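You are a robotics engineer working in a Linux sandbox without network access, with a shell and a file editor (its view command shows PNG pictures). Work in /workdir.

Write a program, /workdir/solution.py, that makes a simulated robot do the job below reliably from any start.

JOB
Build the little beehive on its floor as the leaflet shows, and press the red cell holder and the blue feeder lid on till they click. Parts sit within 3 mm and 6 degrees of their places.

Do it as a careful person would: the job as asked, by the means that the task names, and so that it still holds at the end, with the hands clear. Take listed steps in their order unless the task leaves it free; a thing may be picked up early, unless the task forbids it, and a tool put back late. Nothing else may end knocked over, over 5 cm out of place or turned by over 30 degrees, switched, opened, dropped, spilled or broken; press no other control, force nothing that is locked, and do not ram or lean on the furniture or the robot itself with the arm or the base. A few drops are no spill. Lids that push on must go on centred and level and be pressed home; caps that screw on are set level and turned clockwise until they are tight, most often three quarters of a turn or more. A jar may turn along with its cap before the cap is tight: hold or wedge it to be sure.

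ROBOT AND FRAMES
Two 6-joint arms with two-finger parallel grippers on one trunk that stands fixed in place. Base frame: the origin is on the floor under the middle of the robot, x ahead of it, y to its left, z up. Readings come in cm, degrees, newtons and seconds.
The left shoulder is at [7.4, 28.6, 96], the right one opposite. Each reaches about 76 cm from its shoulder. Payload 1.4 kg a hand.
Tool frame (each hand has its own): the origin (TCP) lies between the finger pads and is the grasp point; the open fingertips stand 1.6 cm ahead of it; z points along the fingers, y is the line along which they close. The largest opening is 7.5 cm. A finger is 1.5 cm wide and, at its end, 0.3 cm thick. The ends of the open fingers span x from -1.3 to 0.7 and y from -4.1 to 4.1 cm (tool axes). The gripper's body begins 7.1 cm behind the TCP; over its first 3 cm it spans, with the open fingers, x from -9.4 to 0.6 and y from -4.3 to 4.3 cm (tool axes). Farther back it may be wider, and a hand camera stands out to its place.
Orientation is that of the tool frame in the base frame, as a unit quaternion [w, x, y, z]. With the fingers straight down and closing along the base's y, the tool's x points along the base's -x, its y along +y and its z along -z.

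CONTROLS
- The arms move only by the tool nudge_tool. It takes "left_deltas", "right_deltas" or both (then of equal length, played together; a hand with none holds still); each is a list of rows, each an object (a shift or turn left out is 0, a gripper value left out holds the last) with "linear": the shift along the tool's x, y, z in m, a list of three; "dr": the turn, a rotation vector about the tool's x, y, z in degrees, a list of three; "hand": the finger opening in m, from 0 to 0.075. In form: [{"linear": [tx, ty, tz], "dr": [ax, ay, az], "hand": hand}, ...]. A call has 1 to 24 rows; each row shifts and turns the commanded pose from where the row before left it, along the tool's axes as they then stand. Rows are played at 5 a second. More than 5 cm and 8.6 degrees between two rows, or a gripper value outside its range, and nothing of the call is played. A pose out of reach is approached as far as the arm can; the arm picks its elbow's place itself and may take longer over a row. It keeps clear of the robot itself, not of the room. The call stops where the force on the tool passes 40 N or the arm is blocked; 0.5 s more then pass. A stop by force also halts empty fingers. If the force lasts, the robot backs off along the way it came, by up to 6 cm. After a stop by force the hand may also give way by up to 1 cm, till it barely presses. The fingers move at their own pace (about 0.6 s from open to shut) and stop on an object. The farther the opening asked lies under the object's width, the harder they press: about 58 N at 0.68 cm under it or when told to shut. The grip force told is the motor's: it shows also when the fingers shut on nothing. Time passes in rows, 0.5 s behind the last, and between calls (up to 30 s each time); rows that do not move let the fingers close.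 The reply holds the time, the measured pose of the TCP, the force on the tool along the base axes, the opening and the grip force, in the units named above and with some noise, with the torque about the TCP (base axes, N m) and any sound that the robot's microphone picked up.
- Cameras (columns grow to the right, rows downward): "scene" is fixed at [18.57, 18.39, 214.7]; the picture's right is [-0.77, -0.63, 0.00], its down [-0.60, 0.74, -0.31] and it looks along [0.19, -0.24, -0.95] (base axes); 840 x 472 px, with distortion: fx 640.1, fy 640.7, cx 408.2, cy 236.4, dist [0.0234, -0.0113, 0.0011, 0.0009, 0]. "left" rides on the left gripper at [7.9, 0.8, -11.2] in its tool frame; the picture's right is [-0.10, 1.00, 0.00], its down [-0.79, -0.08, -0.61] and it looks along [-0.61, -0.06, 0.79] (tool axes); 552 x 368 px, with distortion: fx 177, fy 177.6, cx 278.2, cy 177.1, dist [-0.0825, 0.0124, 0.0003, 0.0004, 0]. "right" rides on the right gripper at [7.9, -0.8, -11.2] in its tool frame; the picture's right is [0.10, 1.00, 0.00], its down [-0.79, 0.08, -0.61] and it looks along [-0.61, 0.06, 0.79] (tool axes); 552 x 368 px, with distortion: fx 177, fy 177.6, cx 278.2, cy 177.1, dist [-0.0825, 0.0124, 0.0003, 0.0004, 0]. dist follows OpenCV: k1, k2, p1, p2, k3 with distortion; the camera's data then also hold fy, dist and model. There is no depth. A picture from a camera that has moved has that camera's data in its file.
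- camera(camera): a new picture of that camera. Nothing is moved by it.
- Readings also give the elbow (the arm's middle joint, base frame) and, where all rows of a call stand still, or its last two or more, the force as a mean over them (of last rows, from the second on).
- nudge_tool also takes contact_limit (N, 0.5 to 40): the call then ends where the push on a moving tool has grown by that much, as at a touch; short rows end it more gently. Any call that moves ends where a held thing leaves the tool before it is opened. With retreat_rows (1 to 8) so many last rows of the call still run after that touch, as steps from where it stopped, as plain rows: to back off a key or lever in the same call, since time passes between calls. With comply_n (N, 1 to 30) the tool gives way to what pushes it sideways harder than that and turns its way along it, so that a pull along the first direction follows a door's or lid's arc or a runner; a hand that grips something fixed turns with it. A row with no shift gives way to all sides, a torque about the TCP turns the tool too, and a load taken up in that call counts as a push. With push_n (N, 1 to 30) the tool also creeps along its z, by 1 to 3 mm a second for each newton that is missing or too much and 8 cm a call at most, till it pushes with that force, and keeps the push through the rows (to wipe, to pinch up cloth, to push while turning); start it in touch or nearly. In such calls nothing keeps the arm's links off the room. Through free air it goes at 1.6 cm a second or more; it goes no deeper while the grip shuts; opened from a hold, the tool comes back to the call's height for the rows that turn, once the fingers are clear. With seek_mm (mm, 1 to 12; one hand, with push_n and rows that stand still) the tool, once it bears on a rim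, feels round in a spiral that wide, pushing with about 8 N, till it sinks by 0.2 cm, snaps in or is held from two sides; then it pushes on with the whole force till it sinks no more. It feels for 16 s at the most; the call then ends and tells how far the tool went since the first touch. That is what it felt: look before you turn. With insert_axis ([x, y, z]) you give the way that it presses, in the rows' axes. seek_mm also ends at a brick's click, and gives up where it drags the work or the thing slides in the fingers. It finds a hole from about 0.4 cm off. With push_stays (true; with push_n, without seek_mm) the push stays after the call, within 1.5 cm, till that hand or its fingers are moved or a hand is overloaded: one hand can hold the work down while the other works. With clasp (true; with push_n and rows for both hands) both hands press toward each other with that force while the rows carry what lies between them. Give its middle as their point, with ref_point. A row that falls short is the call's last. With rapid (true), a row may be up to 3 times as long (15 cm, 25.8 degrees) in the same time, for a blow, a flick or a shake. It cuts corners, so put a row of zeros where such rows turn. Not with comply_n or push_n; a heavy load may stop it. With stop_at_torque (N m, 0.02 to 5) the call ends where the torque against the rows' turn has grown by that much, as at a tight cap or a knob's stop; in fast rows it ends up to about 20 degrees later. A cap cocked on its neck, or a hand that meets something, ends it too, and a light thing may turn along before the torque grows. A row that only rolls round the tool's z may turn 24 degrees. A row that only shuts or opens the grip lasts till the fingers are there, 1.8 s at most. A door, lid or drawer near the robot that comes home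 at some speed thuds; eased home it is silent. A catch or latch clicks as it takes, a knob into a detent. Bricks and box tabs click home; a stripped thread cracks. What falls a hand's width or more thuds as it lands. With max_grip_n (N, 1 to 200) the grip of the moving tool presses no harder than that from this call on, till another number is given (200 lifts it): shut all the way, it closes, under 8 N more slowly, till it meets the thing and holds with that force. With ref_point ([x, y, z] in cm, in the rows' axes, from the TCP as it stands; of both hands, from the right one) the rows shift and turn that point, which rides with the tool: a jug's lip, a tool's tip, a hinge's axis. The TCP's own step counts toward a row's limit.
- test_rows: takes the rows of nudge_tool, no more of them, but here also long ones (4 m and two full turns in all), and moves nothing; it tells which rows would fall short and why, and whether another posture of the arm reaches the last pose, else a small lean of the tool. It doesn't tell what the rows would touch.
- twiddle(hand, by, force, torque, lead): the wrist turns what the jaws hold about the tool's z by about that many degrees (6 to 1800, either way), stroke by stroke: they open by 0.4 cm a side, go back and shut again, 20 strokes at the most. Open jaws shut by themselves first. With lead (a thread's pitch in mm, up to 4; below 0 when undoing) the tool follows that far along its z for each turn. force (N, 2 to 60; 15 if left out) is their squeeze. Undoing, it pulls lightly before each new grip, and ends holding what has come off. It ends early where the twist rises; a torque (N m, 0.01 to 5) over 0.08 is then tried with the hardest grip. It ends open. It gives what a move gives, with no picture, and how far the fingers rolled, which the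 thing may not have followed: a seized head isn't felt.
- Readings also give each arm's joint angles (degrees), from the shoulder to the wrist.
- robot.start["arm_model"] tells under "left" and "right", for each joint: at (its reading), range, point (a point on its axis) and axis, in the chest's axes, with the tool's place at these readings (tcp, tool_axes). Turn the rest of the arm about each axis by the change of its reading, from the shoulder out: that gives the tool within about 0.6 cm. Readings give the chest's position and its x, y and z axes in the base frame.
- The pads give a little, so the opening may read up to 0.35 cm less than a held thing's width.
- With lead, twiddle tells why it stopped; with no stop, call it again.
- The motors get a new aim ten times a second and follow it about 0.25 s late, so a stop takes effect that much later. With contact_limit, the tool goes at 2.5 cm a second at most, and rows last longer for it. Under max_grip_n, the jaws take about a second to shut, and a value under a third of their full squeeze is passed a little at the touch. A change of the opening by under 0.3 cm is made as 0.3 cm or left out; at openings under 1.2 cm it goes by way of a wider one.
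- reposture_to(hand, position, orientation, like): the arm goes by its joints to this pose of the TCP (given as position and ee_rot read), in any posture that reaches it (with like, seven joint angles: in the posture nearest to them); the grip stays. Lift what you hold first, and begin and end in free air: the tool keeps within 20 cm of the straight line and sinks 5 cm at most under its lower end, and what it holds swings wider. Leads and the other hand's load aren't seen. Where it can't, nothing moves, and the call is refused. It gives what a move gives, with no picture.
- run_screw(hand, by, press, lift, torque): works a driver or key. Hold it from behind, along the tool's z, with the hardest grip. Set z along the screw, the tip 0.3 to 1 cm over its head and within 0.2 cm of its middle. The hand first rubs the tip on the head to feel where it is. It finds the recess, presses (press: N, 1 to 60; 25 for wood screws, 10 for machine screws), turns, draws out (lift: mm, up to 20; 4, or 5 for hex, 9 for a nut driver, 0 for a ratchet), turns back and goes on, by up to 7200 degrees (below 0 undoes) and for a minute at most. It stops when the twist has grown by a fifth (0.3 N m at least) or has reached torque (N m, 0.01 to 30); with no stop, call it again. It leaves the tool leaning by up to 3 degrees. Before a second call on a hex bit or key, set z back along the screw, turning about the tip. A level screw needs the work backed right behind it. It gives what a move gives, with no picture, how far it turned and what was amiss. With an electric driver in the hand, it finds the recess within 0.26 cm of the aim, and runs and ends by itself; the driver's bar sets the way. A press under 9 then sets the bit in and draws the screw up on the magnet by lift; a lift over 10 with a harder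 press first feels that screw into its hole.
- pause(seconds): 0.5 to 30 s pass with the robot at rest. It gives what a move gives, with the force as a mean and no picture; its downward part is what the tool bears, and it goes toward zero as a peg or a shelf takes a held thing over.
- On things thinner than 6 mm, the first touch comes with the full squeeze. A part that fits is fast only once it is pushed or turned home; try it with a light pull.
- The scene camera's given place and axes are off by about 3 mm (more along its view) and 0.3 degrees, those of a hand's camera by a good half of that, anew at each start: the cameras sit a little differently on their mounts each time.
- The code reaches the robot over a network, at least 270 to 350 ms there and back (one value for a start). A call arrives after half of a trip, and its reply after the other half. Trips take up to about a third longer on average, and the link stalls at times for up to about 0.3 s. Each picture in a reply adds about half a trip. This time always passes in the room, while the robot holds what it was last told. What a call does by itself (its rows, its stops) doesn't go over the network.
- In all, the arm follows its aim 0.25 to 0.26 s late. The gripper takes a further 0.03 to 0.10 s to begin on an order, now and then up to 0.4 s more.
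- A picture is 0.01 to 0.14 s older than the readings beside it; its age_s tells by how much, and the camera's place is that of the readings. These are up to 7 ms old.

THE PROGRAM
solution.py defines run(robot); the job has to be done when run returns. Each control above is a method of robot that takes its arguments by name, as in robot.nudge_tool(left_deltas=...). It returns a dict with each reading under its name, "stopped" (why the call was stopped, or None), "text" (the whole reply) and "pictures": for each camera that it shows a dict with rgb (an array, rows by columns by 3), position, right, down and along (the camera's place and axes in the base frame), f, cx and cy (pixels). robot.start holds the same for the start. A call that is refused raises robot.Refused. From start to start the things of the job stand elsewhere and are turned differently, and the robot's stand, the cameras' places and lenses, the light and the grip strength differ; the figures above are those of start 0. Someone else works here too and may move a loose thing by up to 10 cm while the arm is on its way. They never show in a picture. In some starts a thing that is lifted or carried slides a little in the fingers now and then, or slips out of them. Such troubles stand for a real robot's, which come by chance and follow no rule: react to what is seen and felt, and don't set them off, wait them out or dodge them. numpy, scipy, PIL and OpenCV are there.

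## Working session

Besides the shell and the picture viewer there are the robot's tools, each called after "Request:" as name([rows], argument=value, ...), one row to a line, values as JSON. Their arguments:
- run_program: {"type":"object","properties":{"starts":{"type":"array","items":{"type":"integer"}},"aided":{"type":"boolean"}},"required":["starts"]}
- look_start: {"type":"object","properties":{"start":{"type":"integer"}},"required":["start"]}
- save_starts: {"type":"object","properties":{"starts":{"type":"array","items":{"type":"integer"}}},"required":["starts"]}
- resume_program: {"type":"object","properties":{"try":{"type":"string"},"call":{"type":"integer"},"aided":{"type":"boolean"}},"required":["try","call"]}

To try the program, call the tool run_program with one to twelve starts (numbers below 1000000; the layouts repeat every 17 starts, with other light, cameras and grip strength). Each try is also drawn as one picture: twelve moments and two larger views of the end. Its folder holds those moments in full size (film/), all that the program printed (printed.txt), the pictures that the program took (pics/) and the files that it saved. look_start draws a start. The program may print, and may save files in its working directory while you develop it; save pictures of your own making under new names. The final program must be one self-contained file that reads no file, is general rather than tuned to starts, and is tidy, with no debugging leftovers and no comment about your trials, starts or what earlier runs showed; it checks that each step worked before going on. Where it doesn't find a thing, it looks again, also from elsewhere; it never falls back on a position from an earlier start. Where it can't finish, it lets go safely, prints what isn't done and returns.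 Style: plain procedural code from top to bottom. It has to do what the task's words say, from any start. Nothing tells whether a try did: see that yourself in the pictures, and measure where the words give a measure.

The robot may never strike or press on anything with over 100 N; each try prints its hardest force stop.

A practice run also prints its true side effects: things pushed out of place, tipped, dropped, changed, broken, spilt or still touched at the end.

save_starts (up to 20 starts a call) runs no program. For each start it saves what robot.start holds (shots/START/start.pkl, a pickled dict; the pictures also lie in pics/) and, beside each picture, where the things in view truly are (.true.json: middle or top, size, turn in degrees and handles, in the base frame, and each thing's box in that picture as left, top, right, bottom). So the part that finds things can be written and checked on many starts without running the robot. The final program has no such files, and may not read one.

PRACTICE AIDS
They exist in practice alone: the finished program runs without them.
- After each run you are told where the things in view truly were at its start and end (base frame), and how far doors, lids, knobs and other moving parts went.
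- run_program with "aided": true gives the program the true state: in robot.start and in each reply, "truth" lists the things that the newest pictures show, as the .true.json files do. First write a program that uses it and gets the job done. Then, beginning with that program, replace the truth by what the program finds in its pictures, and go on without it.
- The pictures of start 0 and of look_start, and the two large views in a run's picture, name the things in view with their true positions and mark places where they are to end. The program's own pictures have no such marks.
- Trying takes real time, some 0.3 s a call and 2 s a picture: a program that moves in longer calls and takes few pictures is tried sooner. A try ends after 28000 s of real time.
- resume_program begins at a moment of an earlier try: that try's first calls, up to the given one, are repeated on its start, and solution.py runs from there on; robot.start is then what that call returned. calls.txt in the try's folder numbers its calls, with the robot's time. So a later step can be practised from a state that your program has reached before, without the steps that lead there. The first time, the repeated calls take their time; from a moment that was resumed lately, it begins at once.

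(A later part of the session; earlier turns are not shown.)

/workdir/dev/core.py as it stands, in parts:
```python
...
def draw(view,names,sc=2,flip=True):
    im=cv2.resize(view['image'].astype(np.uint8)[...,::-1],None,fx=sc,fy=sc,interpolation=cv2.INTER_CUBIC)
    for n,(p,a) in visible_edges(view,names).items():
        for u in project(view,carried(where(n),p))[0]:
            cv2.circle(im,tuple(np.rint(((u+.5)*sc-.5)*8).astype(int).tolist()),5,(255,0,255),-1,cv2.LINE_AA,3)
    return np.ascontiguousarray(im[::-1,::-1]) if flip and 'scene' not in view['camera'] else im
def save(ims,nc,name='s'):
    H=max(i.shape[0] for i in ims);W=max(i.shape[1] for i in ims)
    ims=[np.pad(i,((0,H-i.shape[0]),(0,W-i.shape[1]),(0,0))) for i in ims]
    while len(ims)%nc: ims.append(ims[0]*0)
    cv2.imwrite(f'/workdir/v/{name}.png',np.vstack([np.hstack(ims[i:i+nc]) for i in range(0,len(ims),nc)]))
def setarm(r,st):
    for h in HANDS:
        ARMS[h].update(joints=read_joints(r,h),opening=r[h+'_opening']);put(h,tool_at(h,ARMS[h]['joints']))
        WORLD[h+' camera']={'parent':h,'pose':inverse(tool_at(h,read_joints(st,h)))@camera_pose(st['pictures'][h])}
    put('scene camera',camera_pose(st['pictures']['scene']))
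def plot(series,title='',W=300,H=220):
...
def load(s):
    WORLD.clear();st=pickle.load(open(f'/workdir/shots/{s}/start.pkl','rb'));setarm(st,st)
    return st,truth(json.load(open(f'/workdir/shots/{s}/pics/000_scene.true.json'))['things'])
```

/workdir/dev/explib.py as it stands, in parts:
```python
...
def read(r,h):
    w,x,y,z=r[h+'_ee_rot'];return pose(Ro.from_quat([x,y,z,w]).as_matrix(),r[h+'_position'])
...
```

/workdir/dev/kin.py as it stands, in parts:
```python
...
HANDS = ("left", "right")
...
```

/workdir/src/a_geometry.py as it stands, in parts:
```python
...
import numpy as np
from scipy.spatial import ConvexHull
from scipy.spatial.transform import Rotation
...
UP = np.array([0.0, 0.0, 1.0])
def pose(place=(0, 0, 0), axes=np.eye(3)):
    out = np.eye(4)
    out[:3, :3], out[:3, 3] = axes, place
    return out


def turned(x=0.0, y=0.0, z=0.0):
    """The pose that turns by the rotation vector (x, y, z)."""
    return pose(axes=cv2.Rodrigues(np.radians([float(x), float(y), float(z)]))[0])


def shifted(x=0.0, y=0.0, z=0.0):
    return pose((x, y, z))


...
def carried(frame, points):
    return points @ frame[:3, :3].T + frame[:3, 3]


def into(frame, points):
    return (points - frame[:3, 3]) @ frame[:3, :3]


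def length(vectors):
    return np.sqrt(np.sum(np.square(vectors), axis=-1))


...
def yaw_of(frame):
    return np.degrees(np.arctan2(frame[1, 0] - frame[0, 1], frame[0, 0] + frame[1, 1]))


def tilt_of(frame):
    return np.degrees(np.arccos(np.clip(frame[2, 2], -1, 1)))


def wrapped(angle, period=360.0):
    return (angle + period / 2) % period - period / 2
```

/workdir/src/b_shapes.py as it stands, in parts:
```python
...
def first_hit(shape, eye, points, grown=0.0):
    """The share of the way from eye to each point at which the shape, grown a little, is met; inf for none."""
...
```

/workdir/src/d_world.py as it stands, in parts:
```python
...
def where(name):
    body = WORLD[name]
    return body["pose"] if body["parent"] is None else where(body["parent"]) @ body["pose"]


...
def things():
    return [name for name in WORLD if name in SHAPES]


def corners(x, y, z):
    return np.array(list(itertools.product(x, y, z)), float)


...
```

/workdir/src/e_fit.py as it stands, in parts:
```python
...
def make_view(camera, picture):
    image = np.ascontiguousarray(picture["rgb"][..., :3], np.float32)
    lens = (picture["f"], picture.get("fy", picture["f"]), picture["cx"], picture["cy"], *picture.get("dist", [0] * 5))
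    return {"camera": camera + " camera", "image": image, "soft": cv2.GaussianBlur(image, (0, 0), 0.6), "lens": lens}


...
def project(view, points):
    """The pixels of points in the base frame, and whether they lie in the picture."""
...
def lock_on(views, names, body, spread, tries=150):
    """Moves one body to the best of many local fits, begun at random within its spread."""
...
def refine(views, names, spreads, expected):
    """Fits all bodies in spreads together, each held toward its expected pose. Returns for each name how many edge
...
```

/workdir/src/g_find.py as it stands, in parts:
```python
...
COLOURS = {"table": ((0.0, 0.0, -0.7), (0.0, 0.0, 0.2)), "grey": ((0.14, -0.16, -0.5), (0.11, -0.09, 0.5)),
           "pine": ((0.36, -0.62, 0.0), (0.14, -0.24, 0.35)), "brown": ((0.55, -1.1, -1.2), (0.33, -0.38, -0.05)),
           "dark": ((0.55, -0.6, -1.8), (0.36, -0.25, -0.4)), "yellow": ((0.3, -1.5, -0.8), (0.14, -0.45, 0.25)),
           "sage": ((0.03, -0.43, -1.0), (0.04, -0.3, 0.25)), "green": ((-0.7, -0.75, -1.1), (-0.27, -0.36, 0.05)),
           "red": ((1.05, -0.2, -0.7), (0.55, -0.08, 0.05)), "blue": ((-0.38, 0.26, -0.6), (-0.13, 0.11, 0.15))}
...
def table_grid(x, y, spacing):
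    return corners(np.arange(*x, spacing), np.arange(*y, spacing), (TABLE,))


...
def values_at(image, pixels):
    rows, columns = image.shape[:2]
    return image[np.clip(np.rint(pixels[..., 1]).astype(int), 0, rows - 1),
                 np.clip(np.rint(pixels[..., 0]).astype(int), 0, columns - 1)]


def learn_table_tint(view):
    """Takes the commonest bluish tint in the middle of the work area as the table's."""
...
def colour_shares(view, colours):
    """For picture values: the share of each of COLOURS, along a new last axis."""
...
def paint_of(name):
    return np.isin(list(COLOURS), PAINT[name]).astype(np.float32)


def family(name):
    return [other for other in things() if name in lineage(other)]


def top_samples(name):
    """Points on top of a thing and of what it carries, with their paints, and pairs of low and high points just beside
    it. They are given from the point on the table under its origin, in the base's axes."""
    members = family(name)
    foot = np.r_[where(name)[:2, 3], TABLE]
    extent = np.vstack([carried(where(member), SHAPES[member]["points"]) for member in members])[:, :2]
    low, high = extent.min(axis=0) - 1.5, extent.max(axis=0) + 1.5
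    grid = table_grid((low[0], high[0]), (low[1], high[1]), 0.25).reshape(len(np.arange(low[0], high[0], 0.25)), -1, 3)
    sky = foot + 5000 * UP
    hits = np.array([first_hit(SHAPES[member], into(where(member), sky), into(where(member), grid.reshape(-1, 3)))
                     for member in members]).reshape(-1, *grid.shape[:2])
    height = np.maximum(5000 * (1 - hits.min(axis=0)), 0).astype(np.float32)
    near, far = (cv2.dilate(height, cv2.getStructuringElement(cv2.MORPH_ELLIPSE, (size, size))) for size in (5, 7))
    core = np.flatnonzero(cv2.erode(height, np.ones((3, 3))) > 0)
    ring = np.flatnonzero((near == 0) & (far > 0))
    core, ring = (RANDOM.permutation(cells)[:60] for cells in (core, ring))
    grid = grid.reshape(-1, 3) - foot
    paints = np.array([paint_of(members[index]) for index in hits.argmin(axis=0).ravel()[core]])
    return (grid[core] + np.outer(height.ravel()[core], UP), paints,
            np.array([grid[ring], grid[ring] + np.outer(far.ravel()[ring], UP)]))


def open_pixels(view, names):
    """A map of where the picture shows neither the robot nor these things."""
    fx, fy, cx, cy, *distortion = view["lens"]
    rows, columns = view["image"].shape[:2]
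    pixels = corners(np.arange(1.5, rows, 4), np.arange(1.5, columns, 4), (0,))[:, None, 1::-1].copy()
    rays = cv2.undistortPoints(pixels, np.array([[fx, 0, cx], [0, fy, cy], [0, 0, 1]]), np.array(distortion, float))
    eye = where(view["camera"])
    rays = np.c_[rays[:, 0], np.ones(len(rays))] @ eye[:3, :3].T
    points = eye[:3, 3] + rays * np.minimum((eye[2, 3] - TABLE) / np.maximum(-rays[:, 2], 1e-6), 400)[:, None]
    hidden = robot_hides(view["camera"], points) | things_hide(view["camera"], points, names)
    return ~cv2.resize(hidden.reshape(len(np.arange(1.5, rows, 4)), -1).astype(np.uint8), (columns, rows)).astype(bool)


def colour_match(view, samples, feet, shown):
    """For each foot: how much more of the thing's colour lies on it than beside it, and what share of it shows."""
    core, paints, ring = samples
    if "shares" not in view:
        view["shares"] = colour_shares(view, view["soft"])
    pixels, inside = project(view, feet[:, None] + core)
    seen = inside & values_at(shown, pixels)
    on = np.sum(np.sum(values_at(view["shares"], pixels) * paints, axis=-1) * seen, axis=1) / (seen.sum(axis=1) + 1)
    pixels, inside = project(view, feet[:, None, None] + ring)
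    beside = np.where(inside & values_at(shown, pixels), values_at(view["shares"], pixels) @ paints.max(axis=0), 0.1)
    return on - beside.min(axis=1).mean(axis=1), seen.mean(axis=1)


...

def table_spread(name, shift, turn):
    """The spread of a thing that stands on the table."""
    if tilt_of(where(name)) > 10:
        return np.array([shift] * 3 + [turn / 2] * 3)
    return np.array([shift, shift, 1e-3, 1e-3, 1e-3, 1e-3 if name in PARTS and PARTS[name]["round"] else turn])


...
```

Request:
run_program(starts=[1,2,4,5,8,9,10,11,12,13,14,15])

```text
start 1: the program ran to its end; ended at 18 s after 11 calls; force stops 0; side effects: none; picture: runs/008_start1/film.png
truly, at the start (base frame, cm): hive floor middle [62.2, -10.4, 75.9], turned 12.0 degrees; floor grille middle [37.6, -0.6, 74.8], turned -87.0 degrees; entrance block middle [31.5, 8.1, 74.8], turned 83.0 degrees; brood box middle [62.2, -31.7, 78.9], turned -79.0 degrees; comb frame middle [40.1, -19.6, 79.0], turned -88.0 degrees; comb frame middle [40.2, -23.0, 79.0], turned -88.0 degrees; comb frame middle [40.4, -29.8, 79.0], turned -88.0 degrees; comb frame middle [40.5, -33.2, 79.0], turned -88.0 degrees; dummy board middle [40.3, -26.4, 79.0], turned -88.0 degrees; crown board middle [41.0, 17.0, 75.2], turned -90.0 degrees; feeder dish middle [35.4, -10.8, 75.5], turned -98.0 degrees; feeder cup middle [50.0, -26.2, 74.9], turned 16.0 degrees; hive roof middle [60.0, 19.7, 77.9], turned -72.0 degrees; queen cell holder middle [46.2, 2.9, 75.0], turned -39.0 degrees; feeder lid middle [42.7, 31.5, 74.9], turned 154.0 degrees; frame stand middle [40.3, -26.4, 78.1], turned -88.0 degrees
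truly, at the end (base frame, cm): hive floor middle [62.2, -10.4, 75.9], turned 12.0 degrees; floor grille middle [37.6, -0.6, 74.8], turned -87.0 degrees; entrance block middle [31.5, 8.1, 74.8], turned 83.0 degrees; brood box middle [62.2, -31.7, 78.9], turned -79.0 degrees; comb frame middle [40.1, -19.6, 79.0], turned -88.0 degrees; comb frame middle [40.2, -23.0, 79.0], turned -88.0 degrees; comb frame middle [40.4, -29.8, 79.0], turned -88.0 degrees; comb frame middle [40.5, -33.2, 79.0], turned -88.0 degrees; dummy board middle [40.3, -26.4, 79.0], turned -88.0 degrees; crown board middle [41.0, 17.0, 75.2], turned -90.0 degrees; feeder dish middle [35.4, -10.8, 75.5], turned -98.0 degrees; feeder cup middle [50.0, -26.2, 74.9], turned 16.0 degrees; hive roof middle [60.0, 19.7, 77.9], turned -72.0 degrees; queen cell holder middle [46.2, 2.9, 75.0], turned -39.0 degrees; feeder lid middle [42.7, 31.5, 74.9], turned 154.0 degrees; frame stand middle [40.3, -26.4, 78.1], turned -88.0 degrees

start 2: the program ran to its end; ended at 18 s after 11 calls; force stops 0; side effects: none; picture: runs/008_start2/film.png
truly, at the start (base frame, cm): hive floor middle [59.9, -7.8, 75.9], turned 87.0 degrees; floor grille middle [32.3, 0.8, 74.8], turned -18.0 degrees; entrance block middle [41.7, -5.6, 74.8], turned -93.0 degrees; brood box middle [58.4, -31.6, 78.9], turned -167.0 degrees; comb frame middle [39.4, -21.8, 79.0], turned -90.0 degrees; comb frame middle [39.4, -25.2, 79.0], turned -90.0 degrees; comb frame middle [39.4, -32.0, 79.0], turned -90.0 degrees; comb frame middle [39.4, -35.4, 79.0], turned -90.0 degrees; dummy board middle [39.4, -28.6, 79.0], turned -90.0 degrees; crown board middle [36.5, 19.5, 75.2], turned -85.0 degrees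; feeder dish middle [30.6, -13.1, 75.5], turned -96.0 degrees; feeder cup middle [46.4, -8.3, 74.9], turned -90.0 degrees; hive roof middle [60.4, 27.7, 77.9], turned 107.0 degrees; queen cell holder middle [47.7, -0.4, 75.0], turned -24.0 degrees; feeder lid middle [34.0, 36.8, 74.9], turned 70.0 degrees; frame stand middle [39.4, -28.6, 78.1], turned -90.0 degrees
truly, at the end (base frame, cm): hive floor middle [59.9, -7.8, 75.9], turned 87.0 degrees; floor grille middle [32.3, 0.8, 74.8], turned -18.0 degrees; entrance block middle [41.7, -5.6, 74.8], turned -93.0 degrees; brood box middle [58.4, -31.6, 78.9], turned -167.0 degrees; comb frame middle [39.4, -21.8, 79.0], turned -90.0 degrees; comb frame middle [39.4, -25.2, 79.0], turned -90.0 degrees; comb frame middle [39.4, -32.0, 79.0], turned -90.0 degrees; comb frame middle [39.4, -35.4, 79.0], turned -90.0 degrees; dummy board middle [39.4, -28.6, 79.0], turned -90.0 degrees; crown board middle [36.5, 19.5, 75.2], turned -85.0 degrees; feeder dish middle [30.6, -13.1, 75.5], turned -96.0 degrees; feeder cup middle [46.4, -8.3, 74.9], turned -90.0 degrees; hive roof middle [60.4, 27.7, 77.9], turned 107.0 degrees; queen cell holder middle [47.7, -0.4, 75.0], turned -24.0 degrees; feeder lid middle [34.0, 36.8, 74.9], turned 70.0 degrees; frame stand middle [39.4, -28.6, 78.1], turned -90.0 degrees

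start 4: the program ran to its end; ended at 18 s after 11 calls; force stops 0; side effects: none; picture: runs/008_start4/film.png
truly, at the start (base frame, cm): hive floor middle [59.6, -13.2, 75.9], turned -85.0 degrees; floor grille middle [32.5, -5.5, 74.8], turned -90.0 degrees; entrance block middle [29.3, -20.3, 74.8], turned -127.0 degrees; brood box middle [56.1, -34.6, 78.9], turned 32.0 degrees; comb frame middle [36.7, -28.5, 79.0], turned -93.0 degrees; comb frame middle [36.5, -31.9, 79.0], turned -93.0 degrees; comb frame middle [36.1, -38.7, 79.0], turned -93.0 degrees; comb frame middle [35.9, -42.1, 79.0], turned -93.0 degrees; dummy board middle [36.3, -35.3, 79.0], turned -93.0 degrees; crown board middle [35.5, 11.5, 75.2], turned -80.0 degrees; feeder dish middle [40.0, -17.5, 75.5], turned -107.0 degrees; feeder cup middle [46.6, 4.2, 74.9], turned 171.0 degrees; hive roof middle [57.8, 16.3, 77.9], turned -174.0 degrees; queen cell holder middle [42.4, -5.5, 75.0], turned 86.0 degrees; feeder lid middle [37.9, 31.6, 74.9], turned -70.0 degrees; bowl hood middle [34.0, 51.5, 77.4], turned -90.0 degrees
truly, at the end (base frame, cm): hive floor middle [59.6, -13.2, 75.9], turned -85.0 degrees; floor grille middle [32.5, -5.5, 74.8], turned -90.0 degrees; entrance block middle [29.3, -20.3, 74.8], turned -127.0 degrees; brood box middle [56.1, -34.6, 78.9], turned 32.0 degrees; comb frame middle [36.7, -28.5, 79.0], turned -93.0 degrees; comb frame middle [36.5, -31.9, 79.0], turned -93.0 degrees; comb frame middle [36.1, -38.7, 79.0], turned -93.0 degrees; comb frame middle [35.9, -42.1, 79.0], turned -93.0 degrees; dummy board middle [36.3, -35.3, 79.0], turned -93.0 degrees; crown board middle [35.5, 11.5, 75.2], turned -80.0 degrees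; feeder dish middle [40.0, -17.5, 75.5], turned -107.0 degrees; feeder cup middle [46.6, 4.2, 74.9], turned 171.0 degrees; hive roof middle [57.8, 16.3, 77.9], turned -174.0 degrees; queen cell holder middle [42.4, -5.5, 75.0], turned 86.0 degrees; feeder lid middle [37.9, 31.6, 74.9], turned -70.0 degrees; frame stand middle [36.3, -35.3, 78.1], turned -93.0 degrees

start 5: the program ran to its end; ended at 17 s after 11 calls; force stops 0; side effects: none; picture: runs/008_start5/film.png
truly, at the start (base frame, cm): hive floor middle [46.6, -5.5, 75.9], turned -85.0 degrees; floor grille middle [27.0, -0.1, 74.8], turned -93.0 degrees; entrance block middle [34.0, -0.9, 74.8], turned -89.0 degrees; brood box middle [50.2, -27.8, 78.9], turned 9.0 degrees; comb frame middle [30.5, -22.7, 79.0], turned -83.0 degrees; comb frame middle [30.9, -26.1, 79.0], turned -83.0 degrees; comb frame middle [31.8, -32.8, 79.0], turned -83.0 degrees; comb frame middle [32.2, -36.2, 79.0], turned -83.0 degrees; dummy board middle [31.3, -29.5, 79.0], turned -83.0 degrees; crown board middle [30.5, 19.5, 75.2], turned -85.0 degrees; feeder dish middle [27.1, -12.6, 75.5], turned 97.0 degrees; feeder cup middle [60.8, -4.8, 74.9], turned -37.0 degrees; hive roof middle [53.2, 18.3, 77.9], turned -81.0 degrees; queen cell holder middle [34.3, -13.6, 75.0], turned -72.0 degrees; feeder lid middle [37.3, 36.5, 74.9], turned 89.0 degrees; frame stand middle [31.3, -29.5, 78.1], turned -83.0 degrees
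truly, at the end (base frame, cm): hive floor middle [46.6, -5.5, 75.9], turned -85.0 degrees; floor grille middle [27.0, -0.1, 74.8], turned -93.0 degrees; entrance block middle [34.0, -0.9, 74.8], turned -89.0 degrees; brood box middle [50.2, -27.8, 78.9], turned 9.0 degrees; comb frame middle [30.5, -22.7, 79.0], turned -83.0 degrees; comb frame middle [30.9, -26.1, 79.0], turned -83.0 degrees; comb frame middle [31.8, -32.8, 79.0], turned -83.0 degrees; comb frame middle [32.2, -36.2, 79.0], turned -83.0 degrees; dummy board middle [31.3, -29.5, 79.0], turned -83.0 degrees; crown board middle [30.5, 19.5, 75.2], turned -85.0 degrees; feeder dish middle [27.1, -12.6, 75.5], turned 97.0 degrees; feeder cup middle [60.8, -4.8, 74.9], turned -37.0 degrees; hive roof middle [53.2, 18.3, 77.9], turned -81.0 degrees; queen cell holder middle [34.3, -13.6, 75.0], turned -72.0 degrees; feeder lid middle [37.3, 36.5, 74.9], turned 89.0 degrees; frame stand middle [31.3, -29.5, 78.1], turned -83.0 degrees

start 8: the program ran to its end; ended at 17 s after 11 calls; force stops 0; side effects: none; picture: runs/008_start8/film.png
truly, at the start (base frame, cm): hive floor middle [67.1, -5.8, 75.9], turned -109.0 degrees; floor grille middle [41.5, 0.5, 74.8], turned -83.0 degrees; entrance block middle [51.5, 2.1, 74.8], turned 36.0 degrees; brood box middle [69.7, -29.0, 78.9], turned -97.0 degrees; comb frame middle [43.6, -20.9, 79.0], turned -88.0 degrees; comb frame middle [43.7, -24.3, 79.0], turned -88.0 degrees; comb frame middle [43.9, -31.1, 79.0], turned -88.0 degrees; comb frame middle [44.0, -34.5, 79.0], turned -88.0 degrees; dummy board middle [43.8, -27.7, 79.0], turned -88.0 degrees; crown board middle [47.5, 19.1, 75.2], turned -84.0 degrees;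 feeder dish middle [42.9, -13.9, 75.5], turned -84.0 degrees; feeder cup middle [55.8, -33.6, 74.9], turned 5.0 degrees; hive roof middle [67.3, 24.0, 77.9], turned -96.0 degrees; queen cell holder middle [52.5, -9.9, 75.0], turned -113.0 degrees; feeder lid middle [44.4, 39.0, 74.9], turned -107.0 degrees; bowl hood middle [44.0, 56.5, 77.4], turned -90.0 degrees
truly, at the end (base frame, cm): hive floor middle [67.1, -5.8, 75.9], turned -109.0 degrees; floor grille middle [41.5, 0.5, 74.8], turned -83.0 degrees; entrance block middle [51.5, 2.1, 74.8], turned 36.0 degrees; brood box middle [69.7, -29.0, 78.9], turned -97.0 degrees; comb frame middle [43.6, -20.9, 79.0], turned -88.0 degrees; comb frame middle [43.7, -24.3, 79.0], turned -88.0 degrees; comb frame middle [43.9, -31.1, 79.0], turned -88.0 degrees; comb frame middle [44.0, -34.5, 79.0], turned -88.0 degrees; dummy board middle [43.8, -27.7, 79.0], turned -88.0 degrees; crown board middle [47.5, 19.1, 75.2], turned -84.0 degrees; feeder dish middle [42.9, -13.9, 75.5], turned -84.0 degrees; feeder cup middle [55.8, -33.6, 74.9], turned 5.0 degrees; hive roof middle [67.3, 24.0, 77.9], turned -96.0 degrees; queen cell holder middle [52.5, -9.9, 75.0], turned -113.0 degrees; feeder lid middle [44.4, 39.0, 74.9], turned -107.0 degrees; frame stand middle [43.8, -27.7, 78.1], turned -88.0 degrees

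start 9: the program ran to its end; ended at 18 s after 11 calls; force stops 0; side effects: none; picture: runs/008_start9/film.png
truly, at the start (base frame, cm): hive floor middle [48.3, -5.9, 75.9], turned -80.0 degrees; floor grille middle [33.7, -0.9, 74.8], turned -87.0 degrees; entrance block middle [64.3, -10.5, 74.8], turned -94.0 degrees; brood box middle [56.3, -27.5, 78.9], turned 2.0 degrees; comb frame middle [38.4, -23.1, 79.0], turned -88.0 degrees; comb frame middle [38.5, -26.5, 79.0], turned -88.0 degrees; comb frame middle [38.7, -33.3, 79.0], turned -88.0 degrees; comb frame middle [38.8, -36.7, 79.0], turned -88.0 degrees; dummy board middle [38.6, -29.9, 79.0], turned -88.0 degrees; crown board middle [36.0, 15.3, 75.2], turned 6.0 degrees; feeder dish middle [29.9, -14.6, 75.5], turned -111.0 degrees; feeder cup middle [49.0, -38.3, 74.9], turned 155.0 degrees; hive roof middle [54.9, 20.6, 77.9], turned -89.0 degrees; queen cell holder middle [28.3, -31.2, 75.0], turned -65.0 degrees; feeder lid middle [37.6, 36.8, 74.9], turned 120.0 degrees; frame stand middle [38.6, -29.9, 78.1], turned -88.0 degrees
truly, at the end (base frame, cm): hive floor middle [48.3, -5.9, 75.9], turned -80.0 degrees; floor grille middle [33.7, -0.9, 74.8], turned -87.0 degrees; entrance block middle [64.3, -10.5, 74.8], turned -94.0 degrees; brood box middle [56.3, -27.5, 78.9], turned 2.0 degrees; comb frame middle [38.4, -23.1, 79.0], turned -88.0 degrees; comb frame middle [38.5, -26.5, 79.0], turned -88.0 degrees; comb frame middle [38.7, -33.3, 79.0], turned -88.0 degrees; comb frame middle [38.8, -36.7, 79.0], turned -88.0 degrees; dummy board middle [38.6, -29.9, 79.0], turned -88.0 degrees; crown board middle [36.0, 15.3, 75.2], turned 6.0 degrees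; feeder dish middle [29.9, -14.6, 75.5], turned -111.0 degrees; feeder cup middle [49.0, -38.3, 74.9], turned 155.0 degrees; hive roof middle [54.9, 20.6, 77.9], turned -89.0 degrees; queen cell holder middle [28.3, -31.2, 75.0], turned -65.0 degrees; feeder lid middle [37.6, 36.8, 74.9], turned 120.0 degrees; frame stand middle [38.6, -29.9, 78.1], turned -88.0 degrees

start 10: the program ran to its end; ended at 18 s after 11 calls; force stops 0; side effects: none; picture: runs/008_start10/film.png
truly, at the start (base frame, cm): hive floor middle [53.0, -4.0, 75.9], turned -16.0 degrees; floor grille middle [32.6, -3.8, 74.8], turned 97.0 degrees; entrance block middle [39.4, -2.8, 74.8], turned -93.0 degrees; brood box middle [56.5, -30.1, 78.9], turned -92.0 degrees; comb frame middle [33.9, -23.5, 79.0], turned -86.0 degrees; comb frame middle [34.1, -26.8, 79.0], turned -86.0 degrees; comb frame middle [34.5, -33.6, 79.0], turned -86.0 degrees; comb frame middle [34.7, -37.0, 79.0], turned -86.0 degrees; dummy board middle [34.3, -30.2, 79.0], turned -86.0 degrees; crown board middle [36.5, 17.1, 75.2], turned -94.0 degrees; feeder dish middle [29.0, -15.8, 75.5], turned -88.0 degrees; feeder cup middle [43.4, -18.2, 74.9], turned 152.0 degrees; hive roof middle [56.1, 22.4, 77.9], turned -87.0 degrees; queen cell holder middle [44.8, -30.4, 75.0], turned 93.0 degrees; feeder lid middle [32.5, 33.7, 74.9], turned 56.0 degrees; frame stand middle [34.3, -30.2, 78.1], turned -86.0 degrees
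truly, at the end (base frame, cm): hive floor middle [53.0, -4.0, 75.9], turned -16.0 degrees; floor grille middle [32.6, -3.8, 74.8], turned 97.0 degrees; entrance block middle [39.4, -2.8, 74.8], turned -93.0 degrees; brood box middle [56.5, -30.1, 78.9], turned -92.0 degrees; comb frame middle [33.9, -23.5, 79.0], turned -86.0 degrees; comb frame middle [34.1, -26.8, 79.0], turned -86.0 degrees; comb frame middle [34.5, -33.6, 79.0], turned -86.0 degrees; comb frame middle [34.7, -37.0, 79.0], turned -86.0 degrees; dummy board middle [34.3, -30.2, 79.0], turned -86.0 degrees; crown board middle [36.5, 17.1, 75.2], turned -94.0 degrees; feeder dish middle [29.0, -15.8, 75.5], turned -88.0 degrees; feeder cup middle [43.4, -18.2, 74.9], turned 152.0 degrees; hive roof middle [56.1, 22.4, 77.9], turned -87.0 degrees; queen cell holder middle [44.8, -30.4, 75.0], turned 93.0 degrees; feeder lid middle [32.5, 33.7, 74.9], turned 56.0 degrees; frame stand middle [34.3, -30.2, 78.1], turned -86.0 degrees

start 11: the program ran to its end; ended at 18 s after 11 calls; force stops 0; side effects: none; picture: runs/008_start11/film.png
truly, at the start (base frame, cm): hive floor middle [62.8, -16.3, 75.9], turned -86.0 degrees; floor grille middle [42.7, -12.4, 74.8], turned -86.0 degrees; entrance block middle [50.7, -14.8, 74.8], turned -73.0 degrees; brood box middle [70.9, -40.9, 78.9], turned -90.0 degrees; comb frame middle [47.4, -32.6, 79.0], turned -85.0 degrees; comb frame middle [47.7, -36.0, 79.0], turned -85.0 degrees; comb frame middle [48.3, -42.8, 79.0], turned -85.0 degrees; comb frame middle [48.6, -46.1, 79.0], turned -85.0 degrees; dummy board middle [48.0, -39.4, 79.0], turned -85.0 degrees; crown board middle [44.5, 8.6, 75.2], turned -85.0 degrees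; feeder dish middle [38.7, -24.0, 75.5], turned -133.0 degrees; feeder cup middle [37.5, -34.5, 74.9], turned 14.0 degrees; hive roof middle [63.0, 7.5, 77.9], turned -96.0 degrees; queen cell holder middle [48.7, -21.6, 75.0], turned -96.0 degrees; feeder lid middle [45.7, 24.9, 74.9], turned 88.0 degrees; frame stand middle [48.0, -39.4, 78.1], turned -85.0 degrees
truly, at the end (base frame, cm): hive floor middle [62.8, -16.3, 75.9], turned -86.0 degrees; floor grille middle [42.7, -12.4, 74.8], turned -86.0 degrees; entrance block middle [50.7, -14.8, 74.8], turned -73.0 degrees; brood box middle [70.9, -40.9, 78.9], turned -90.0 degrees; comb frame middle [47.4, -32.6, 79.0], turned -85.0 degrees; comb frame middle [47.7, -36.0, 79.0], turned -85.0 degrees; comb frame middle [48.3, -42.8, 79.0], turned -85.0 degrees; comb frame middle [48.6, -46.1, 79.0], turned -85.0 degrees; dummy board middle [48.0, -39.4, 79.0], turned -85.0 degrees; crown board middle [44.5, 8.6, 75.2], turned -85.0 degrees; feeder dish middle [38.7, -24.0, 75.5], turned -133.0 degrees; feeder cup middle [37.5, -34.5, 74.9], turned 14.0 degrees; hive roof middle [63.0, 7.5, 77.9], turned -96.0 degrees; queen cell holder middle [48.7, -21.6, 75.0], turned -96.0 degrees; feeder lid middle [45.7, 24.9, 74.9], turned 88.0 degrees; frame stand middle [48.0, -39.4, 78.1], turned -85.0 degrees

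start 12: the program ran to its end; ended at 18 s after 11 calls; force stops 0; side effects: none; picture: runs/008_start12/film.png
truly, at the start (base frame, cm): hive floor middle [57.5, -7.5, 75.9], turned -90.0 degrees; floor grille middle [35.3, 0.2, 74.8], turned -88.0 degrees; entrance block middle [44.4, 2.6, 74.8], turned -21.0 degrees; brood box middle [61.2, -31.4, 78.9], turned -89.0 degrees; comb frame middle [42.0, -22.4, 79.0], turned -80.0 degrees; comb frame middle [42.6, -25.7, 79.0], turned -80.0 degrees; comb frame middle [43.9, -32.4, 79.0], turned -80.0 degrees; comb frame middle [44.5, -35.8, 79.0], turned -80.0 degrees; dummy board middle [43.3, -29.1, 79.0], turned -80.0 degrees; crown board middle [40.7, 16.1, 75.2], turned -89.0 degrees; feeder dish middle [37.2, -10.4, 75.5], turned -65.0 degrees; feeder cup middle [44.0, -2.4, 74.9], turned -74.0 degrees; hive roof middle [60.8, 13.5, 77.9], turned -12.0 degrees; queen cell holder middle [44.8, -9.6, 75.0], turned -110.0 degrees; feeder lid middle [43.4, 38.1, 74.9], turned 74.0 degrees; float middle [39.0, 47.0, 75.1], turned -90.0 degrees
truly, at the end (base frame, cm): hive floor middle [57.5, -7.5, 75.9], turned -90.0 degrees; floor grille middle [35.3, 0.2, 74.8], turned -88.0 degrees; entrance block middle [44.4, 2.6, 74.8], turned -21.0 degrees; brood box middle [61.2, -31.4, 78.9], turned -89.0 degrees; comb frame middle [42.0, -22.4, 79.0], turned -80.0 degrees; comb frame middle [42.6, -25.7, 79.0], turned -80.0 degrees; comb frame middle [43.9, -32.4, 79.0], turned -80.0 degrees; comb frame middle [44.5, -35.8, 79.0], turned -80.0 degrees; dummy board middle [43.3, -29.1, 79.0], turned -80.0 degrees; crown board middle [40.7, 16.1, 75.2], turned -89.0 degrees; feeder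 dish middle [37.2, -10.4, 75.5], turned -65.0 degrees; feeder cup middle [44.0, -2.4, 74.9], turned -74.0 degrees; hive roof middle [60.8, 13.5, 77.9], turned -12.0 degrees; queen cell holder middle [44.8, -9.6, 75.0], turned -110.0 degrees; feeder lid middle [43.4, 38.1, 74.9], turned 74.0 degrees; frame stand middle [43.3, -29.1, 78.1], turned -80.0 degrees

start 13: the program ran to its end; ended at 18 s after 11 calls; force stops 0; side effects: none; picture: runs/008_start13/film.png
truly, at the start (base frame, cm): hive floor middle [46.6, -11.6, 75.9], turned 96.0 degrees; floor grille middle [26.5, 0.4, 74.8], turned 99.0 degrees; entrance block middle [45.4, 6.7, 74.8], turned -106.0 degrees; brood box middle [53.9, -38.1, 78.9], turned 90.0 degrees; comb frame middle [35.2, -29.1, 79.0], turned -95.0 degrees; comb frame middle [35.0, -32.5, 79.0], turned -95.0 degrees; comb frame middle [34.4, -39.3, 79.0], turned -95.0 degrees; comb frame middle [34.2, -42.7, 79.0], turned -95.0 degrees; dummy board middle [34.7, -35.9, 79.0], turned -95.0 degrees; crown board middle [30.2, 17.4, 75.2], turned -101.0 degrees; feeder dish middle [28.6, -18.1, 75.5], turned 129.0 degrees; feeder cup middle [45.9, -24.6, 74.9], turned -103.0 degrees; hive roof middle [59.8, 23.4, 77.9], turned -176.0 degrees; queen cell holder middle [59.9, -20.2, 75.0], turned -121.0 degrees; feeder lid middle [54.4, 8.1, 74.9], turned -128.0 degrees; frame stand middle [34.7, -35.9, 78.1], turned -95.0 degrees
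truly, at the end (base frame, cm): hive floor middle [46.6, -11.6, 75.9], turned 96.0 degrees; floor grille middle [26.5, 0.4, 74.8], turned 99.0 degrees; entrance block middle [45.4, 6.7, 74.8], turned -106.0 degrees; brood box middle [53.9, -38.1, 78.9], turned 90.0 degrees; comb frame middle [35.2, -29.1, 79.0], turned -95.0 degrees; comb frame middle [35.0, -32.5, 79.0], turned -95.0 degrees; comb frame middle [34.4, -39.3, 79.0], turned -95.0 degrees; comb frame middle [34.2, -42.7, 79.0], turned -95.0 degrees; dummy board middle [34.7, -35.9, 79.0], turned -95.0 degrees; crown board middle [30.2, 17.4, 75.2], turned -101.0 degrees; feeder dish middle [28.6, -18.1, 75.5], turned 129.0 degrees; feeder cup middle [45.9, -24.6, 74.9], turned -103.0 degrees; hive roof middle [59.8, 23.4, 77.9], turned -176.0 degrees; queen cell holder middle [59.9, -20.2, 75.0], turned -121.0 degrees; feeder lid middle [54.4, 8.1, 74.9], turned -128.0 degrees; frame stand middle [34.7, -35.9, 78.1], turned -95.0 degrees

start 14: the program ran to its end; ended at 18 s after 11 calls; force stops 0; side effects: none; picture: runs/008_start14/film.png
truly, at the start (base frame, cm): hive floor middle [53.1, -9.3, 75.9], turned -180.0 degrees; floor grille middle [25.7, 0.5, 74.8], turned -84.0 degrees; entrance block middle [39.3, 0.7, 74.8], turned 152.0 degrees; brood box middle [52.4, -31.1, 78.9], turned 28.0 degrees; comb frame middle [30.9, -22.1, 79.0], turned -86.0 degrees; comb frame middle [31.1, -25.5, 79.0], turned -86.0 degrees; comb frame middle [31.6, -32.3, 79.0], turned -86.0 degrees; comb frame middle [31.9, -35.7, 79.0], turned -86.0 degrees; dummy board middle [31.4, -28.9, 79.0], turned -86.0 degrees; crown board middle [30.9, 20.3, 75.2], turned -92.0 degrees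; feeder dish middle [23.3, -13.9, 75.5], turned 148.0 degrees; feeder cup middle [59.1, 4.4, 74.9], turned -111.0 degrees; hive roof middle [51.6, 22.2, 77.9], turned -131.0 degrees; queen cell holder middle [34.4, -12.7, 75.0], turned 15.0 degrees; feeder lid middle [32.8, 35.9, 74.9], turned -10.0 degrees; float middle [29.0, 47.0, 75.1], turned -90.0 degrees
truly, at the end (base frame, cm): hive floor middle [53.1, -9.3, 75.9], turned -180.0 degrees; floor grille middle [25.7, 0.5, 74.8], turned -84.0 degrees; entrance block middle [39.3, 0.7, 74.8], turned 152.0 degrees; brood box middle [52.4, -31.1, 78.9], turned 28.0 degrees; comb frame middle [30.9, -22.1, 79.0], turned -86.0 degrees; comb frame middle [31.1, -25.5, 79.0], turned -86.0 degrees; comb frame middle [31.6, -32.3, 79.0], turned -86.0 degrees; comb frame middle [31.9, -35.7, 79.0], turned -86.0 degrees; dummy board middle [31.4, -28.9, 79.0], turned -86.0 degrees; crown board middle [30.9, 20.3, 75.2], turned -92.0 degrees; feeder dish middle [23.3, -13.9, 75.5], turned 148.0 degrees; feeder cup middle [59.1, 4.4, 74.9], turned -111.0 degrees; hive roof middle [51.6, 22.2, 77.9], turned -131.0 degrees; queen cell holder middle [34.4, -12.7, 75.0], turned 15.0 degrees; feeder lid middle [32.8, 35.9, 74.9], turned -10.0 degrees; frame stand middle [31.4, -28.9, 78.1], turned -86.0 degrees

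start 15: the program ran to its end; ended at 18 s after 11 calls; force stops 0; side effects: none; picture: runs/008_start15/film.png
truly, at the start (base frame, cm): hive floor middle [62.7, -12.4, 75.9], turned -178.0 degrees; floor grille middle [42.8, -1.9, 74.8], turned -81.0 degrees; entrance block middle [52.5, 1.0, 74.8], turned -2.0 degrees; brood box middle [62.3, -33.4, 78.9], turned -87.0 degrees; comb frame middle [44.1, -26.6, 79.0], turned -88.0 degrees; comb frame middle [44.2, -30.0, 79.0], turned -88.0 degrees; comb frame middle [44.4, -36.8, 79.0], turned -88.0 degrees; comb frame middle [44.5, -40.2, 79.0], turned -88.0 degrees; dummy board middle [44.3, -33.4, 79.0], turned -88.0 degrees; crown board middle [46.2, 16.8, 75.2], turned -86.0 degrees; feeder dish middle [42.2, -19.6, 75.5], turned -102.0 degrees; feeder cup middle [49.5, -18.6, 74.9], turned -81.0 degrees; hive roof middle [66.7, 15.2, 77.9], turned -102.0 degrees; queen cell holder middle [49.8, -10.5, 75.0], turned -115.0 degrees; feeder lid middle [44.5, 32.0, 74.9], turned 134.0 degrees; frame stand middle [44.3, -33.4, 78.1], turned -88.0 degrees
truly, at the end (base frame, cm): hive floor middle [62.7, -12.4, 75.9], turned -178.0 degrees; floor grille middle [42.8, -1.9, 74.8], turned -81.0 degrees; entrance block middle [52.5, 1.0, 74.8], turned -2.0 degrees; brood box middle [62.3, -33.4, 78.9], turned -87.0 degrees; comb frame middle [44.1, -26.6, 79.0], turned -88.0 degrees; comb frame middle [44.2, -30.0, 79.0], turned -88.0 degrees; comb frame middle [44.4, -36.8, 79.0], turned -88.0 degrees; comb frame middle [44.5, -40.2, 79.0], turned -88.0 degrees; dummy board middle [44.3, -33.4, 79.0], turned -88.0 degrees; crown board middle [46.2, 16.8, 75.2], turned -86.0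 degrees; feeder dish middle [42.2, -19.6, 75.5], turned -102.0 degrees; feeder cup middle [49.5, -18.6, 74.9], turned -81.0 degrees; hive roof middle [66.7, 15.2, 77.9], turned -102.0 degrees; queen cell holder middle [49.8, -10.5, 75.0], turned -115.0 degrees; feeder lid middle [44.5, 32.0, 74.9], turned 134.0 degrees; frame stand middle [44.3, -33.4, 78.1], turned -88.0 degrees
```

```bash
ls /workdir/runs
```

```text
002_start0
003_start3
004_start3
005_start8
006_start3
007_start20
007_start3
008_start1
008_start10
008_start11
008_start12
008_start13
008_start14
008_start15
008_start2
008_start4
008_start5
008_start8
008_start9
```

```bash
cd /workdir; python - <<'EOF'
s=open('src/g_find.py').read()
a=s.index('def top_samples');b=s.index('def open_pixels')
s=s[:a]+'''def top_samples(name):
    """Points on top of a thing and of what it carries, with their paints, and pairs of low and high points just beside
    it. They are given in the base's axes, from the point on the table under its origin."""
    members = family(name)
    extent = np.vstack([carried(where(member), SHAPES[member]["points"]) for member in members])[:, :2]
    across, along = (np.arange(low - 1.5, high + 1.5, 0.25) for low, high in zip(extent.min(axis=0), extent.max(axis=0)))
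    grid = corners(across, along, (TABLE,))
    sky = where(name)[:3, 3] + 5000 * UP
    hits = np.array([first_hit(SHAPES[member], into(where(member), sky), into(where(member), grid)) for member in members])
    height = np.maximum((sky[2] - TABLE) * (1 - hits.min(axis=0)), 0).astype(np.float32).reshape(len(across), -1)
    near, far = (cv2.dilate(height, cv2.getStructuringElement(cv2.MORPH_ELLIPSE, (size, size))) for size in (5, 7))
    core = RANDOM.permutation(np.flatnonzero(cv2.erode(height, np.ones((3, 3))) > 0))[:60]
    ring = RANDOM.permutation(np.flatnonzero(~binary_fill_holes(near) & (far > 0)))[:40]
    grid -= (*where(name)[:2, 3], TABLE)
    heights = height.ravel()[core] * (RANDOM.uniform(0.2, 1, len(core)) if name == "box" else 1)
    return (grid[core] + np.outer(heights, UP), np.array([paint_of(members[i]) for i in hits.argmin(axis=0)[core]]),
            np.array([grid[ring], grid[ring] + np.outer(far.ravel()[ring], UP)]))


'''+s[b:]
a=s.index('def colour_match');b=s.index('def table_spread')
s=s[:a]+'''def colour_match(view, shown, samples, places):
    """For each place (x, y, turn): how well the colours on and beside the thing fit, and what share of it shows."""
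    core, paints, ring = samples
    if "shares" not in view:
        view["shares"] = colour_shares(view, view["soft"])
    points = np.vstack([core, *ring])
    flat = (points[:, :2] @ (1, 1j)) * np.exp(1j * np.radians(places[:, 2:])) + places[:, :2] @ [[1], [1j]]
    pixels, inside = project(view, np.dstack([flat.real, flat.imag, 0 * flat.real + points[:, 2] + TABLE]))
    seen, shares, count = inside & values_at(shown, pixels), values_at(view["shares"], pixels), len(core)
    on = np.sum(np.sum(shares[:, :count] * paints, axis=-1) * seen[:, :count], axis=1) / (seen[:, :count].sum(axis=1) + 1)
    beside = 0.7 * shares[:, count:] @ paints.max(axis=0) + 0.3 * (1 - shares[:, count:, 0])
    beside = np.where(seen[:, count:], beside, 0.15).reshape(len(places), 2, -1)
    return on - beside.min(axis=1).mean(axis=1), seen[:, :count].mean(axis=1)


def joint_match(views, shown, samples, places):
    """The colour match over several views; what shows only a little counts for less."""
    match, share = np.transpose([colour_match(*pair, samples, places) for pair in zip(views, shown)], (1, 0, 2))
    return np.sum(match * share, axis=0) / np.maximum(share.sum(axis=0), 0.7)


def candidates(views, shown, name, count):
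    """The places (x, y, turn) on the table that the colours speak for, for a thing that lies as it does now."""
    samples = top_samples(name)
    size = length(SHAPES[name]["high"] - SHAPES[name]["low"])
    spacing = min(0.4 + size / 12, 2.5)
    places = table_grid((15, 90), (-56, 50), spacing) * (1, 1, 0)
    few = samples[0][:10], samples[1][:10], samples[2][:, :2]
    places = places[np.argsort(-joint_match(views, shown, few, places))[:500]]
    places = (places[:, None] + np.outer(np.arange(0, 360, 30), UP)).reshape(-1, 3)
    for noise, kept in ((0.5, 150), (0.4, 100), (0.25, 100), (0.12, 100)):
        scores = joint_match(views, shown, samples, places)
        places = places[np.argsort(-scores)[:kept]]
        places = np.vstack([places] + [places + RANDOM.normal(size=places.shape) * noise * np.array([spacing, spacing, 25])
                                       for _ in range(6)])
    scores = joint_match(views, shown, samples, places)
    chosen = []
    for place in places[np.argsort(-scores)[:np.sum(scores > max(0.1, 0.6 * scores.max()))]]:
        if len(chosen) < count and all(length((place - other)[:2]) > 2 or abs(wrapped(place[2] - other[2], 180)) > 15
                                       and not is_round(name) for other in chosen):
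            chosen.append(place)
    return chosen + [place + 180 * UP for place in chosen[:2] if name in ("floor", "crown") or not is_upright(name)]


def is_upright(name):
    return tilt_of(where(name)) < 10


def is_round(name):
    return name in PARTS and PARTS[name]["round"] and is_upright(name)


def table_spread(name, shift, turn):
    """The spread of a thing that rests on the table."""
    if not is_upright(name):
        return np.array([shift] * 3 + [turn / 2] * 3)
    return np.array([shift, shift, 1e-3, 1e-3, 1e-3, 1e-3 if is_round(name) else turn])


def search(views, name, rest):
    """Looks all over the table for a thing that lies as in the pose rest. Returns a score and the best pose."""
    rest = shifted(*-rest[:2, 3]) @ rest
    put(name, rest)
    members = family(name)
    shown = [open_pixels(view, [other for other in things() if other not in members]) for view in views]
    best = 0.0, rest
    for x, y, turn in candidates(views, shown, name, 4):
        put(name, shifted(x, y) @ turned(z=turn) @ rest)
        for share in (1.0, 0.4):
            lock_on(views, members, name, table_spread(name, 0.6 * share, 5 * share))
        fit = np.array(list(refine(views, members, {name: table_spread(name, 0.5, 4)}, {name: where(name)}).values()))
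        match = joint_match(views, shown, top_samples(name), np.array([[*where(name)[:2, 3], 0]]))[0]
        best = max(best, (match * (fit[:, 0] @ fit[:, 1]) / (fit[:, 0].sum() + 4), where(name)), key=lambda pair: pair[0])
    return best
'''
s=s.replace('"yellow": ((0.3, -1.5, -0.8), (0.14, -0.45, 0.25))','"yellow": ((0.33, -1.3, -0.8), (0.19, -0.6, 0.25))').replace('"pine": ((0.36, -0.62, 0.0), (0.14, -0.24, 0.35))','"pine": ((0.36, -0.56, 0.1), (0.17, -0.26, 0.38))').replace('"brown": ((0.55, -1.1, -1.2), (0.33, -0.38, -0.05))','"brown": ((0.52, -0.95, -1.2), (0.33, -0.42, -0.1))').replace('"green": ((-0.7, -0.75, -1.1), (-0.27, -0.36, 0.05))','"green": ((-0.66, -0.7, -1.1), (-0.3, -0.42, 0.0))')
open('src/g_find.py','w').write(s)
s=open('src/a_geometry.py').read()
s=s.replace('from scipy.spatial import ConvexHull','from scipy.ndimage import binary_fill_holes\nfrom scipy.spatial import ConvexHull')
open('src/a_geometry.py','w').write(s)
EOF
cat > dev/tf.py <<'EOF'
from core import *
ims=[]
for s in map(int,sys.argv[1:]):
    _,T=load(s);st,log=pickle.load(open(f'runs/008_start{s}/log.pkl','rb'));r,P=log[0];setarm(r,st)
    V={c:make_view(c,P[c]) for c in P}
    for v in V.values(): learn_table_tint(v)
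    t=time.time();out=[];views=[V['scene']];todo=['roof','crown','floor','stand','box','hands','leaflet','dish','grille','lid','block','holder','cup'];again=[]
    while todo:
        n=todo.pop(0)
        if n=='hands':
            for h in HANDS:
                sp=np.array([.8,.8,.8,2,2,2]);E=where(h)
                for k in range(3): lock_on([V[h]],things(),h,sp/(1+k*k))
            views=list(V.values())
            sps={h:sp for h in HANDS};sps.update({k:table_spread(k,.5,2) for k in things() if WORLD[k]['parent'] is None});sps['scene camera']=np.array([.3,.3,.4,.3,.3,.3])
            r=refine(views,things(),sps,{k:WORLD[k]['pose'] for k in sps});out.append('| %.2f'%(sum(a*b for a,b in r.values())/sum(a for a,b in r.values())));todo=again+todo;continue
        rest=shifted(z=74)
        if n=='leaflet': rest=shifted(z=74)@turned(x=57)@shifted(y=15.5)
        if n=='stand':
            put(n,rest)
            for k,p in IN_STAND.items(): put(k,rest@p,'stand')
        sc,P=search(views,n,rest);put(n,P)
        if n in T:
            fold=len(PARTS[n]['turns']) if n in PARTS else 2
            e=length((P-T[n])[:2,3]);a=abs(wrapped(yaw_of(P)-yaw_of(T[n]),360/fold))*(fold<3)
            out.append(f"{n[:3]} {sc:.2f}"+(f" BAD({e:.0f},{a:.0f})" if e>1.8 or a>5 else ''))
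        else: out.append(f'{n[:3]} {sc:.2f} t{tilt_of(P):.0f} z{P[2,3]:.0f}')
        if sc<.25:
            for k in family(n): del WORLD[k]
            if len(views)==1: again.append(n)
    print(s,round(time.time()-t),' '.join(out),flush=True)
    save([draw(v,things(),1) for v in views],3,f'f{s}');pickle.dump(WORLD,open(f'dev/w{s}.pkl','wb'))
EOF
export OMP_NUM_THREADS=1 OPENBLAS_NUM_THREADS=1; (python dev/tf.py 1 2 4 5 8 9 > /tmp/a.txt 2>&1 & python dev/tf.py 10 11 12 13 14 15 >/tmp/b.txt 2>&1; wait); cat /tmp/a.txt /tmp/b.txt
```

```text
1 16 roo 0.83 cro 0.56 flo 0.40 sta 0.21 BAD(40,88) box 0.60 | 0.75 sta 0.27 BAD(42,74) lea 0.12 t57 z87 dis 0.12 BAD(44,0) gri 0.13 BAD(51,3) lid 0.38 blo 0.14 BAD(43,27) hol 0.26 cup 0.03
2 16 roo 0.59 cro 0.01 BAD(40,5) flo 0.38 sta 0.14 BAD(26,88) box 0.67 | 0.82 cro 0.38 sta 0.41 lea 0.13 t56 z87 dis 0.32 BAD(14,0) gri 0.60 lid 0.83 blo 0.54 hol 0.79 cup 0.78
4 16 roo 0.13 BAD(41,79) cro 0.35 flo 0.26 sta 0.18 t0 z74 box 0.38 | 0.70 roo 0.18 BAD(44,27) sta 0.14 t0 z74 lea 0.35 t60 z87 dis 0.61 gri 0.30 BAD(57,89) lid 0.71 blo 0.38 hol 0.72 cup 0.84
5 14 roo 0.75 cro 0.53 flo 0.14 BAD(24,1) sta 0.36 box 0.38 | 0.83 flo 0.32 lea 0.42 t60 z88 dis 0.68 gri 0.78 lid 0.75 blo 0.60 hol 0.86 cup 0.79
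8 14 roo 0.65 cro 0.45 flo 0.34 sta 0.40 t0 z74 box 0.65 | 0.77 lea 0.25 t60 z88 dis 0.57 gri 0.60 lid 0.70 blo 0.21 BAD(44,56) hol 0.72 cup 0.66
9 15 roo 0.06 BAD(52,44) cro 0.50 flo 0.32 sta 0.59 box 0.61 | 0.77 roo 0.47 lea 0.15 t57 z87 dis 0.68 gri 0.63 lid 0.68 blo 0.56 hol 0.80 cup 0.62
10 17 roo 0.21 BAD(47,87) cro 0.02 BAD(50,82) flo 0.41 sta 0.51 box 0.65 | 0.80 roo 0.36 cro 0.35 BAD(0,180) lea 0.12 t57 z87 dis 0.56 gri 0.74 lid 0.69 blo 0.56 hol 0.67 cup 0.81
11 15 roo 0.51 cro 0.12 BAD(47,1) flo 0.32 sta 0.64 box 0.62 | 0.76 cro 0.38 lea 0.13 t57 z87 dis 0.63 gri 0.69 lid 0.68 blo 0.20 BAD(51,39) hol 0.83 cup 0.76
12 15 roo 0.49 cro 0.49 flo 0.18 sta 0.27 t0 z74 box 0.62 | 0.58 flo 0.27 lea 0.13 t57 z87 dis 0.48 gri 0.72 lid 0.41 blo 0.27 BAD(43,16) hol 0.62 cup 0.70
13 14 roo 0.17 BAD(31,38) cro 0.37 BAD(0,180) flo 0.25 sta 0.37 box 0.56 | 0.76 roo 0.59 lea 0.37 t61 z88 dis 0.64 gri 0.78 lid 0.63 blo 0.24 BAD(33,81) hol 0.63 cup 0.74
14 17 roo 0.14 BAD(65,41) cro 0.37 BAD(1,180) flo 0.32 sta 0.18 t0 z74 box 0.55 | 0.69 roo 0.42 sta 0.31 t0 z74 lea 0.30 t59 z87 dis 0.48 gri 0.62 lid 0.66 blo 0.54 hol 0.60 cup 0.63
15 15 roo 0.65 cro 0.61 flo 0.39 sta 0.22 BAD(9,1) box 0.45 | 0.82 sta 0.24 BAD(24,29) lea 0.20 t55 z86 dis 0.34 BAD(20,0) gri 0.77 lid 0.74 blo 0.54 hol 0.83 cup 0.84
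```

```bash
cd /workdir; python -c "
import cv2,numpy as np
cv2.imwrite('v/s.png',np.vstack([cv2.imread(f'v/f{s}.png')[:,:2232] for s in (1,4,15)]))"
```

```text
(no output)
```

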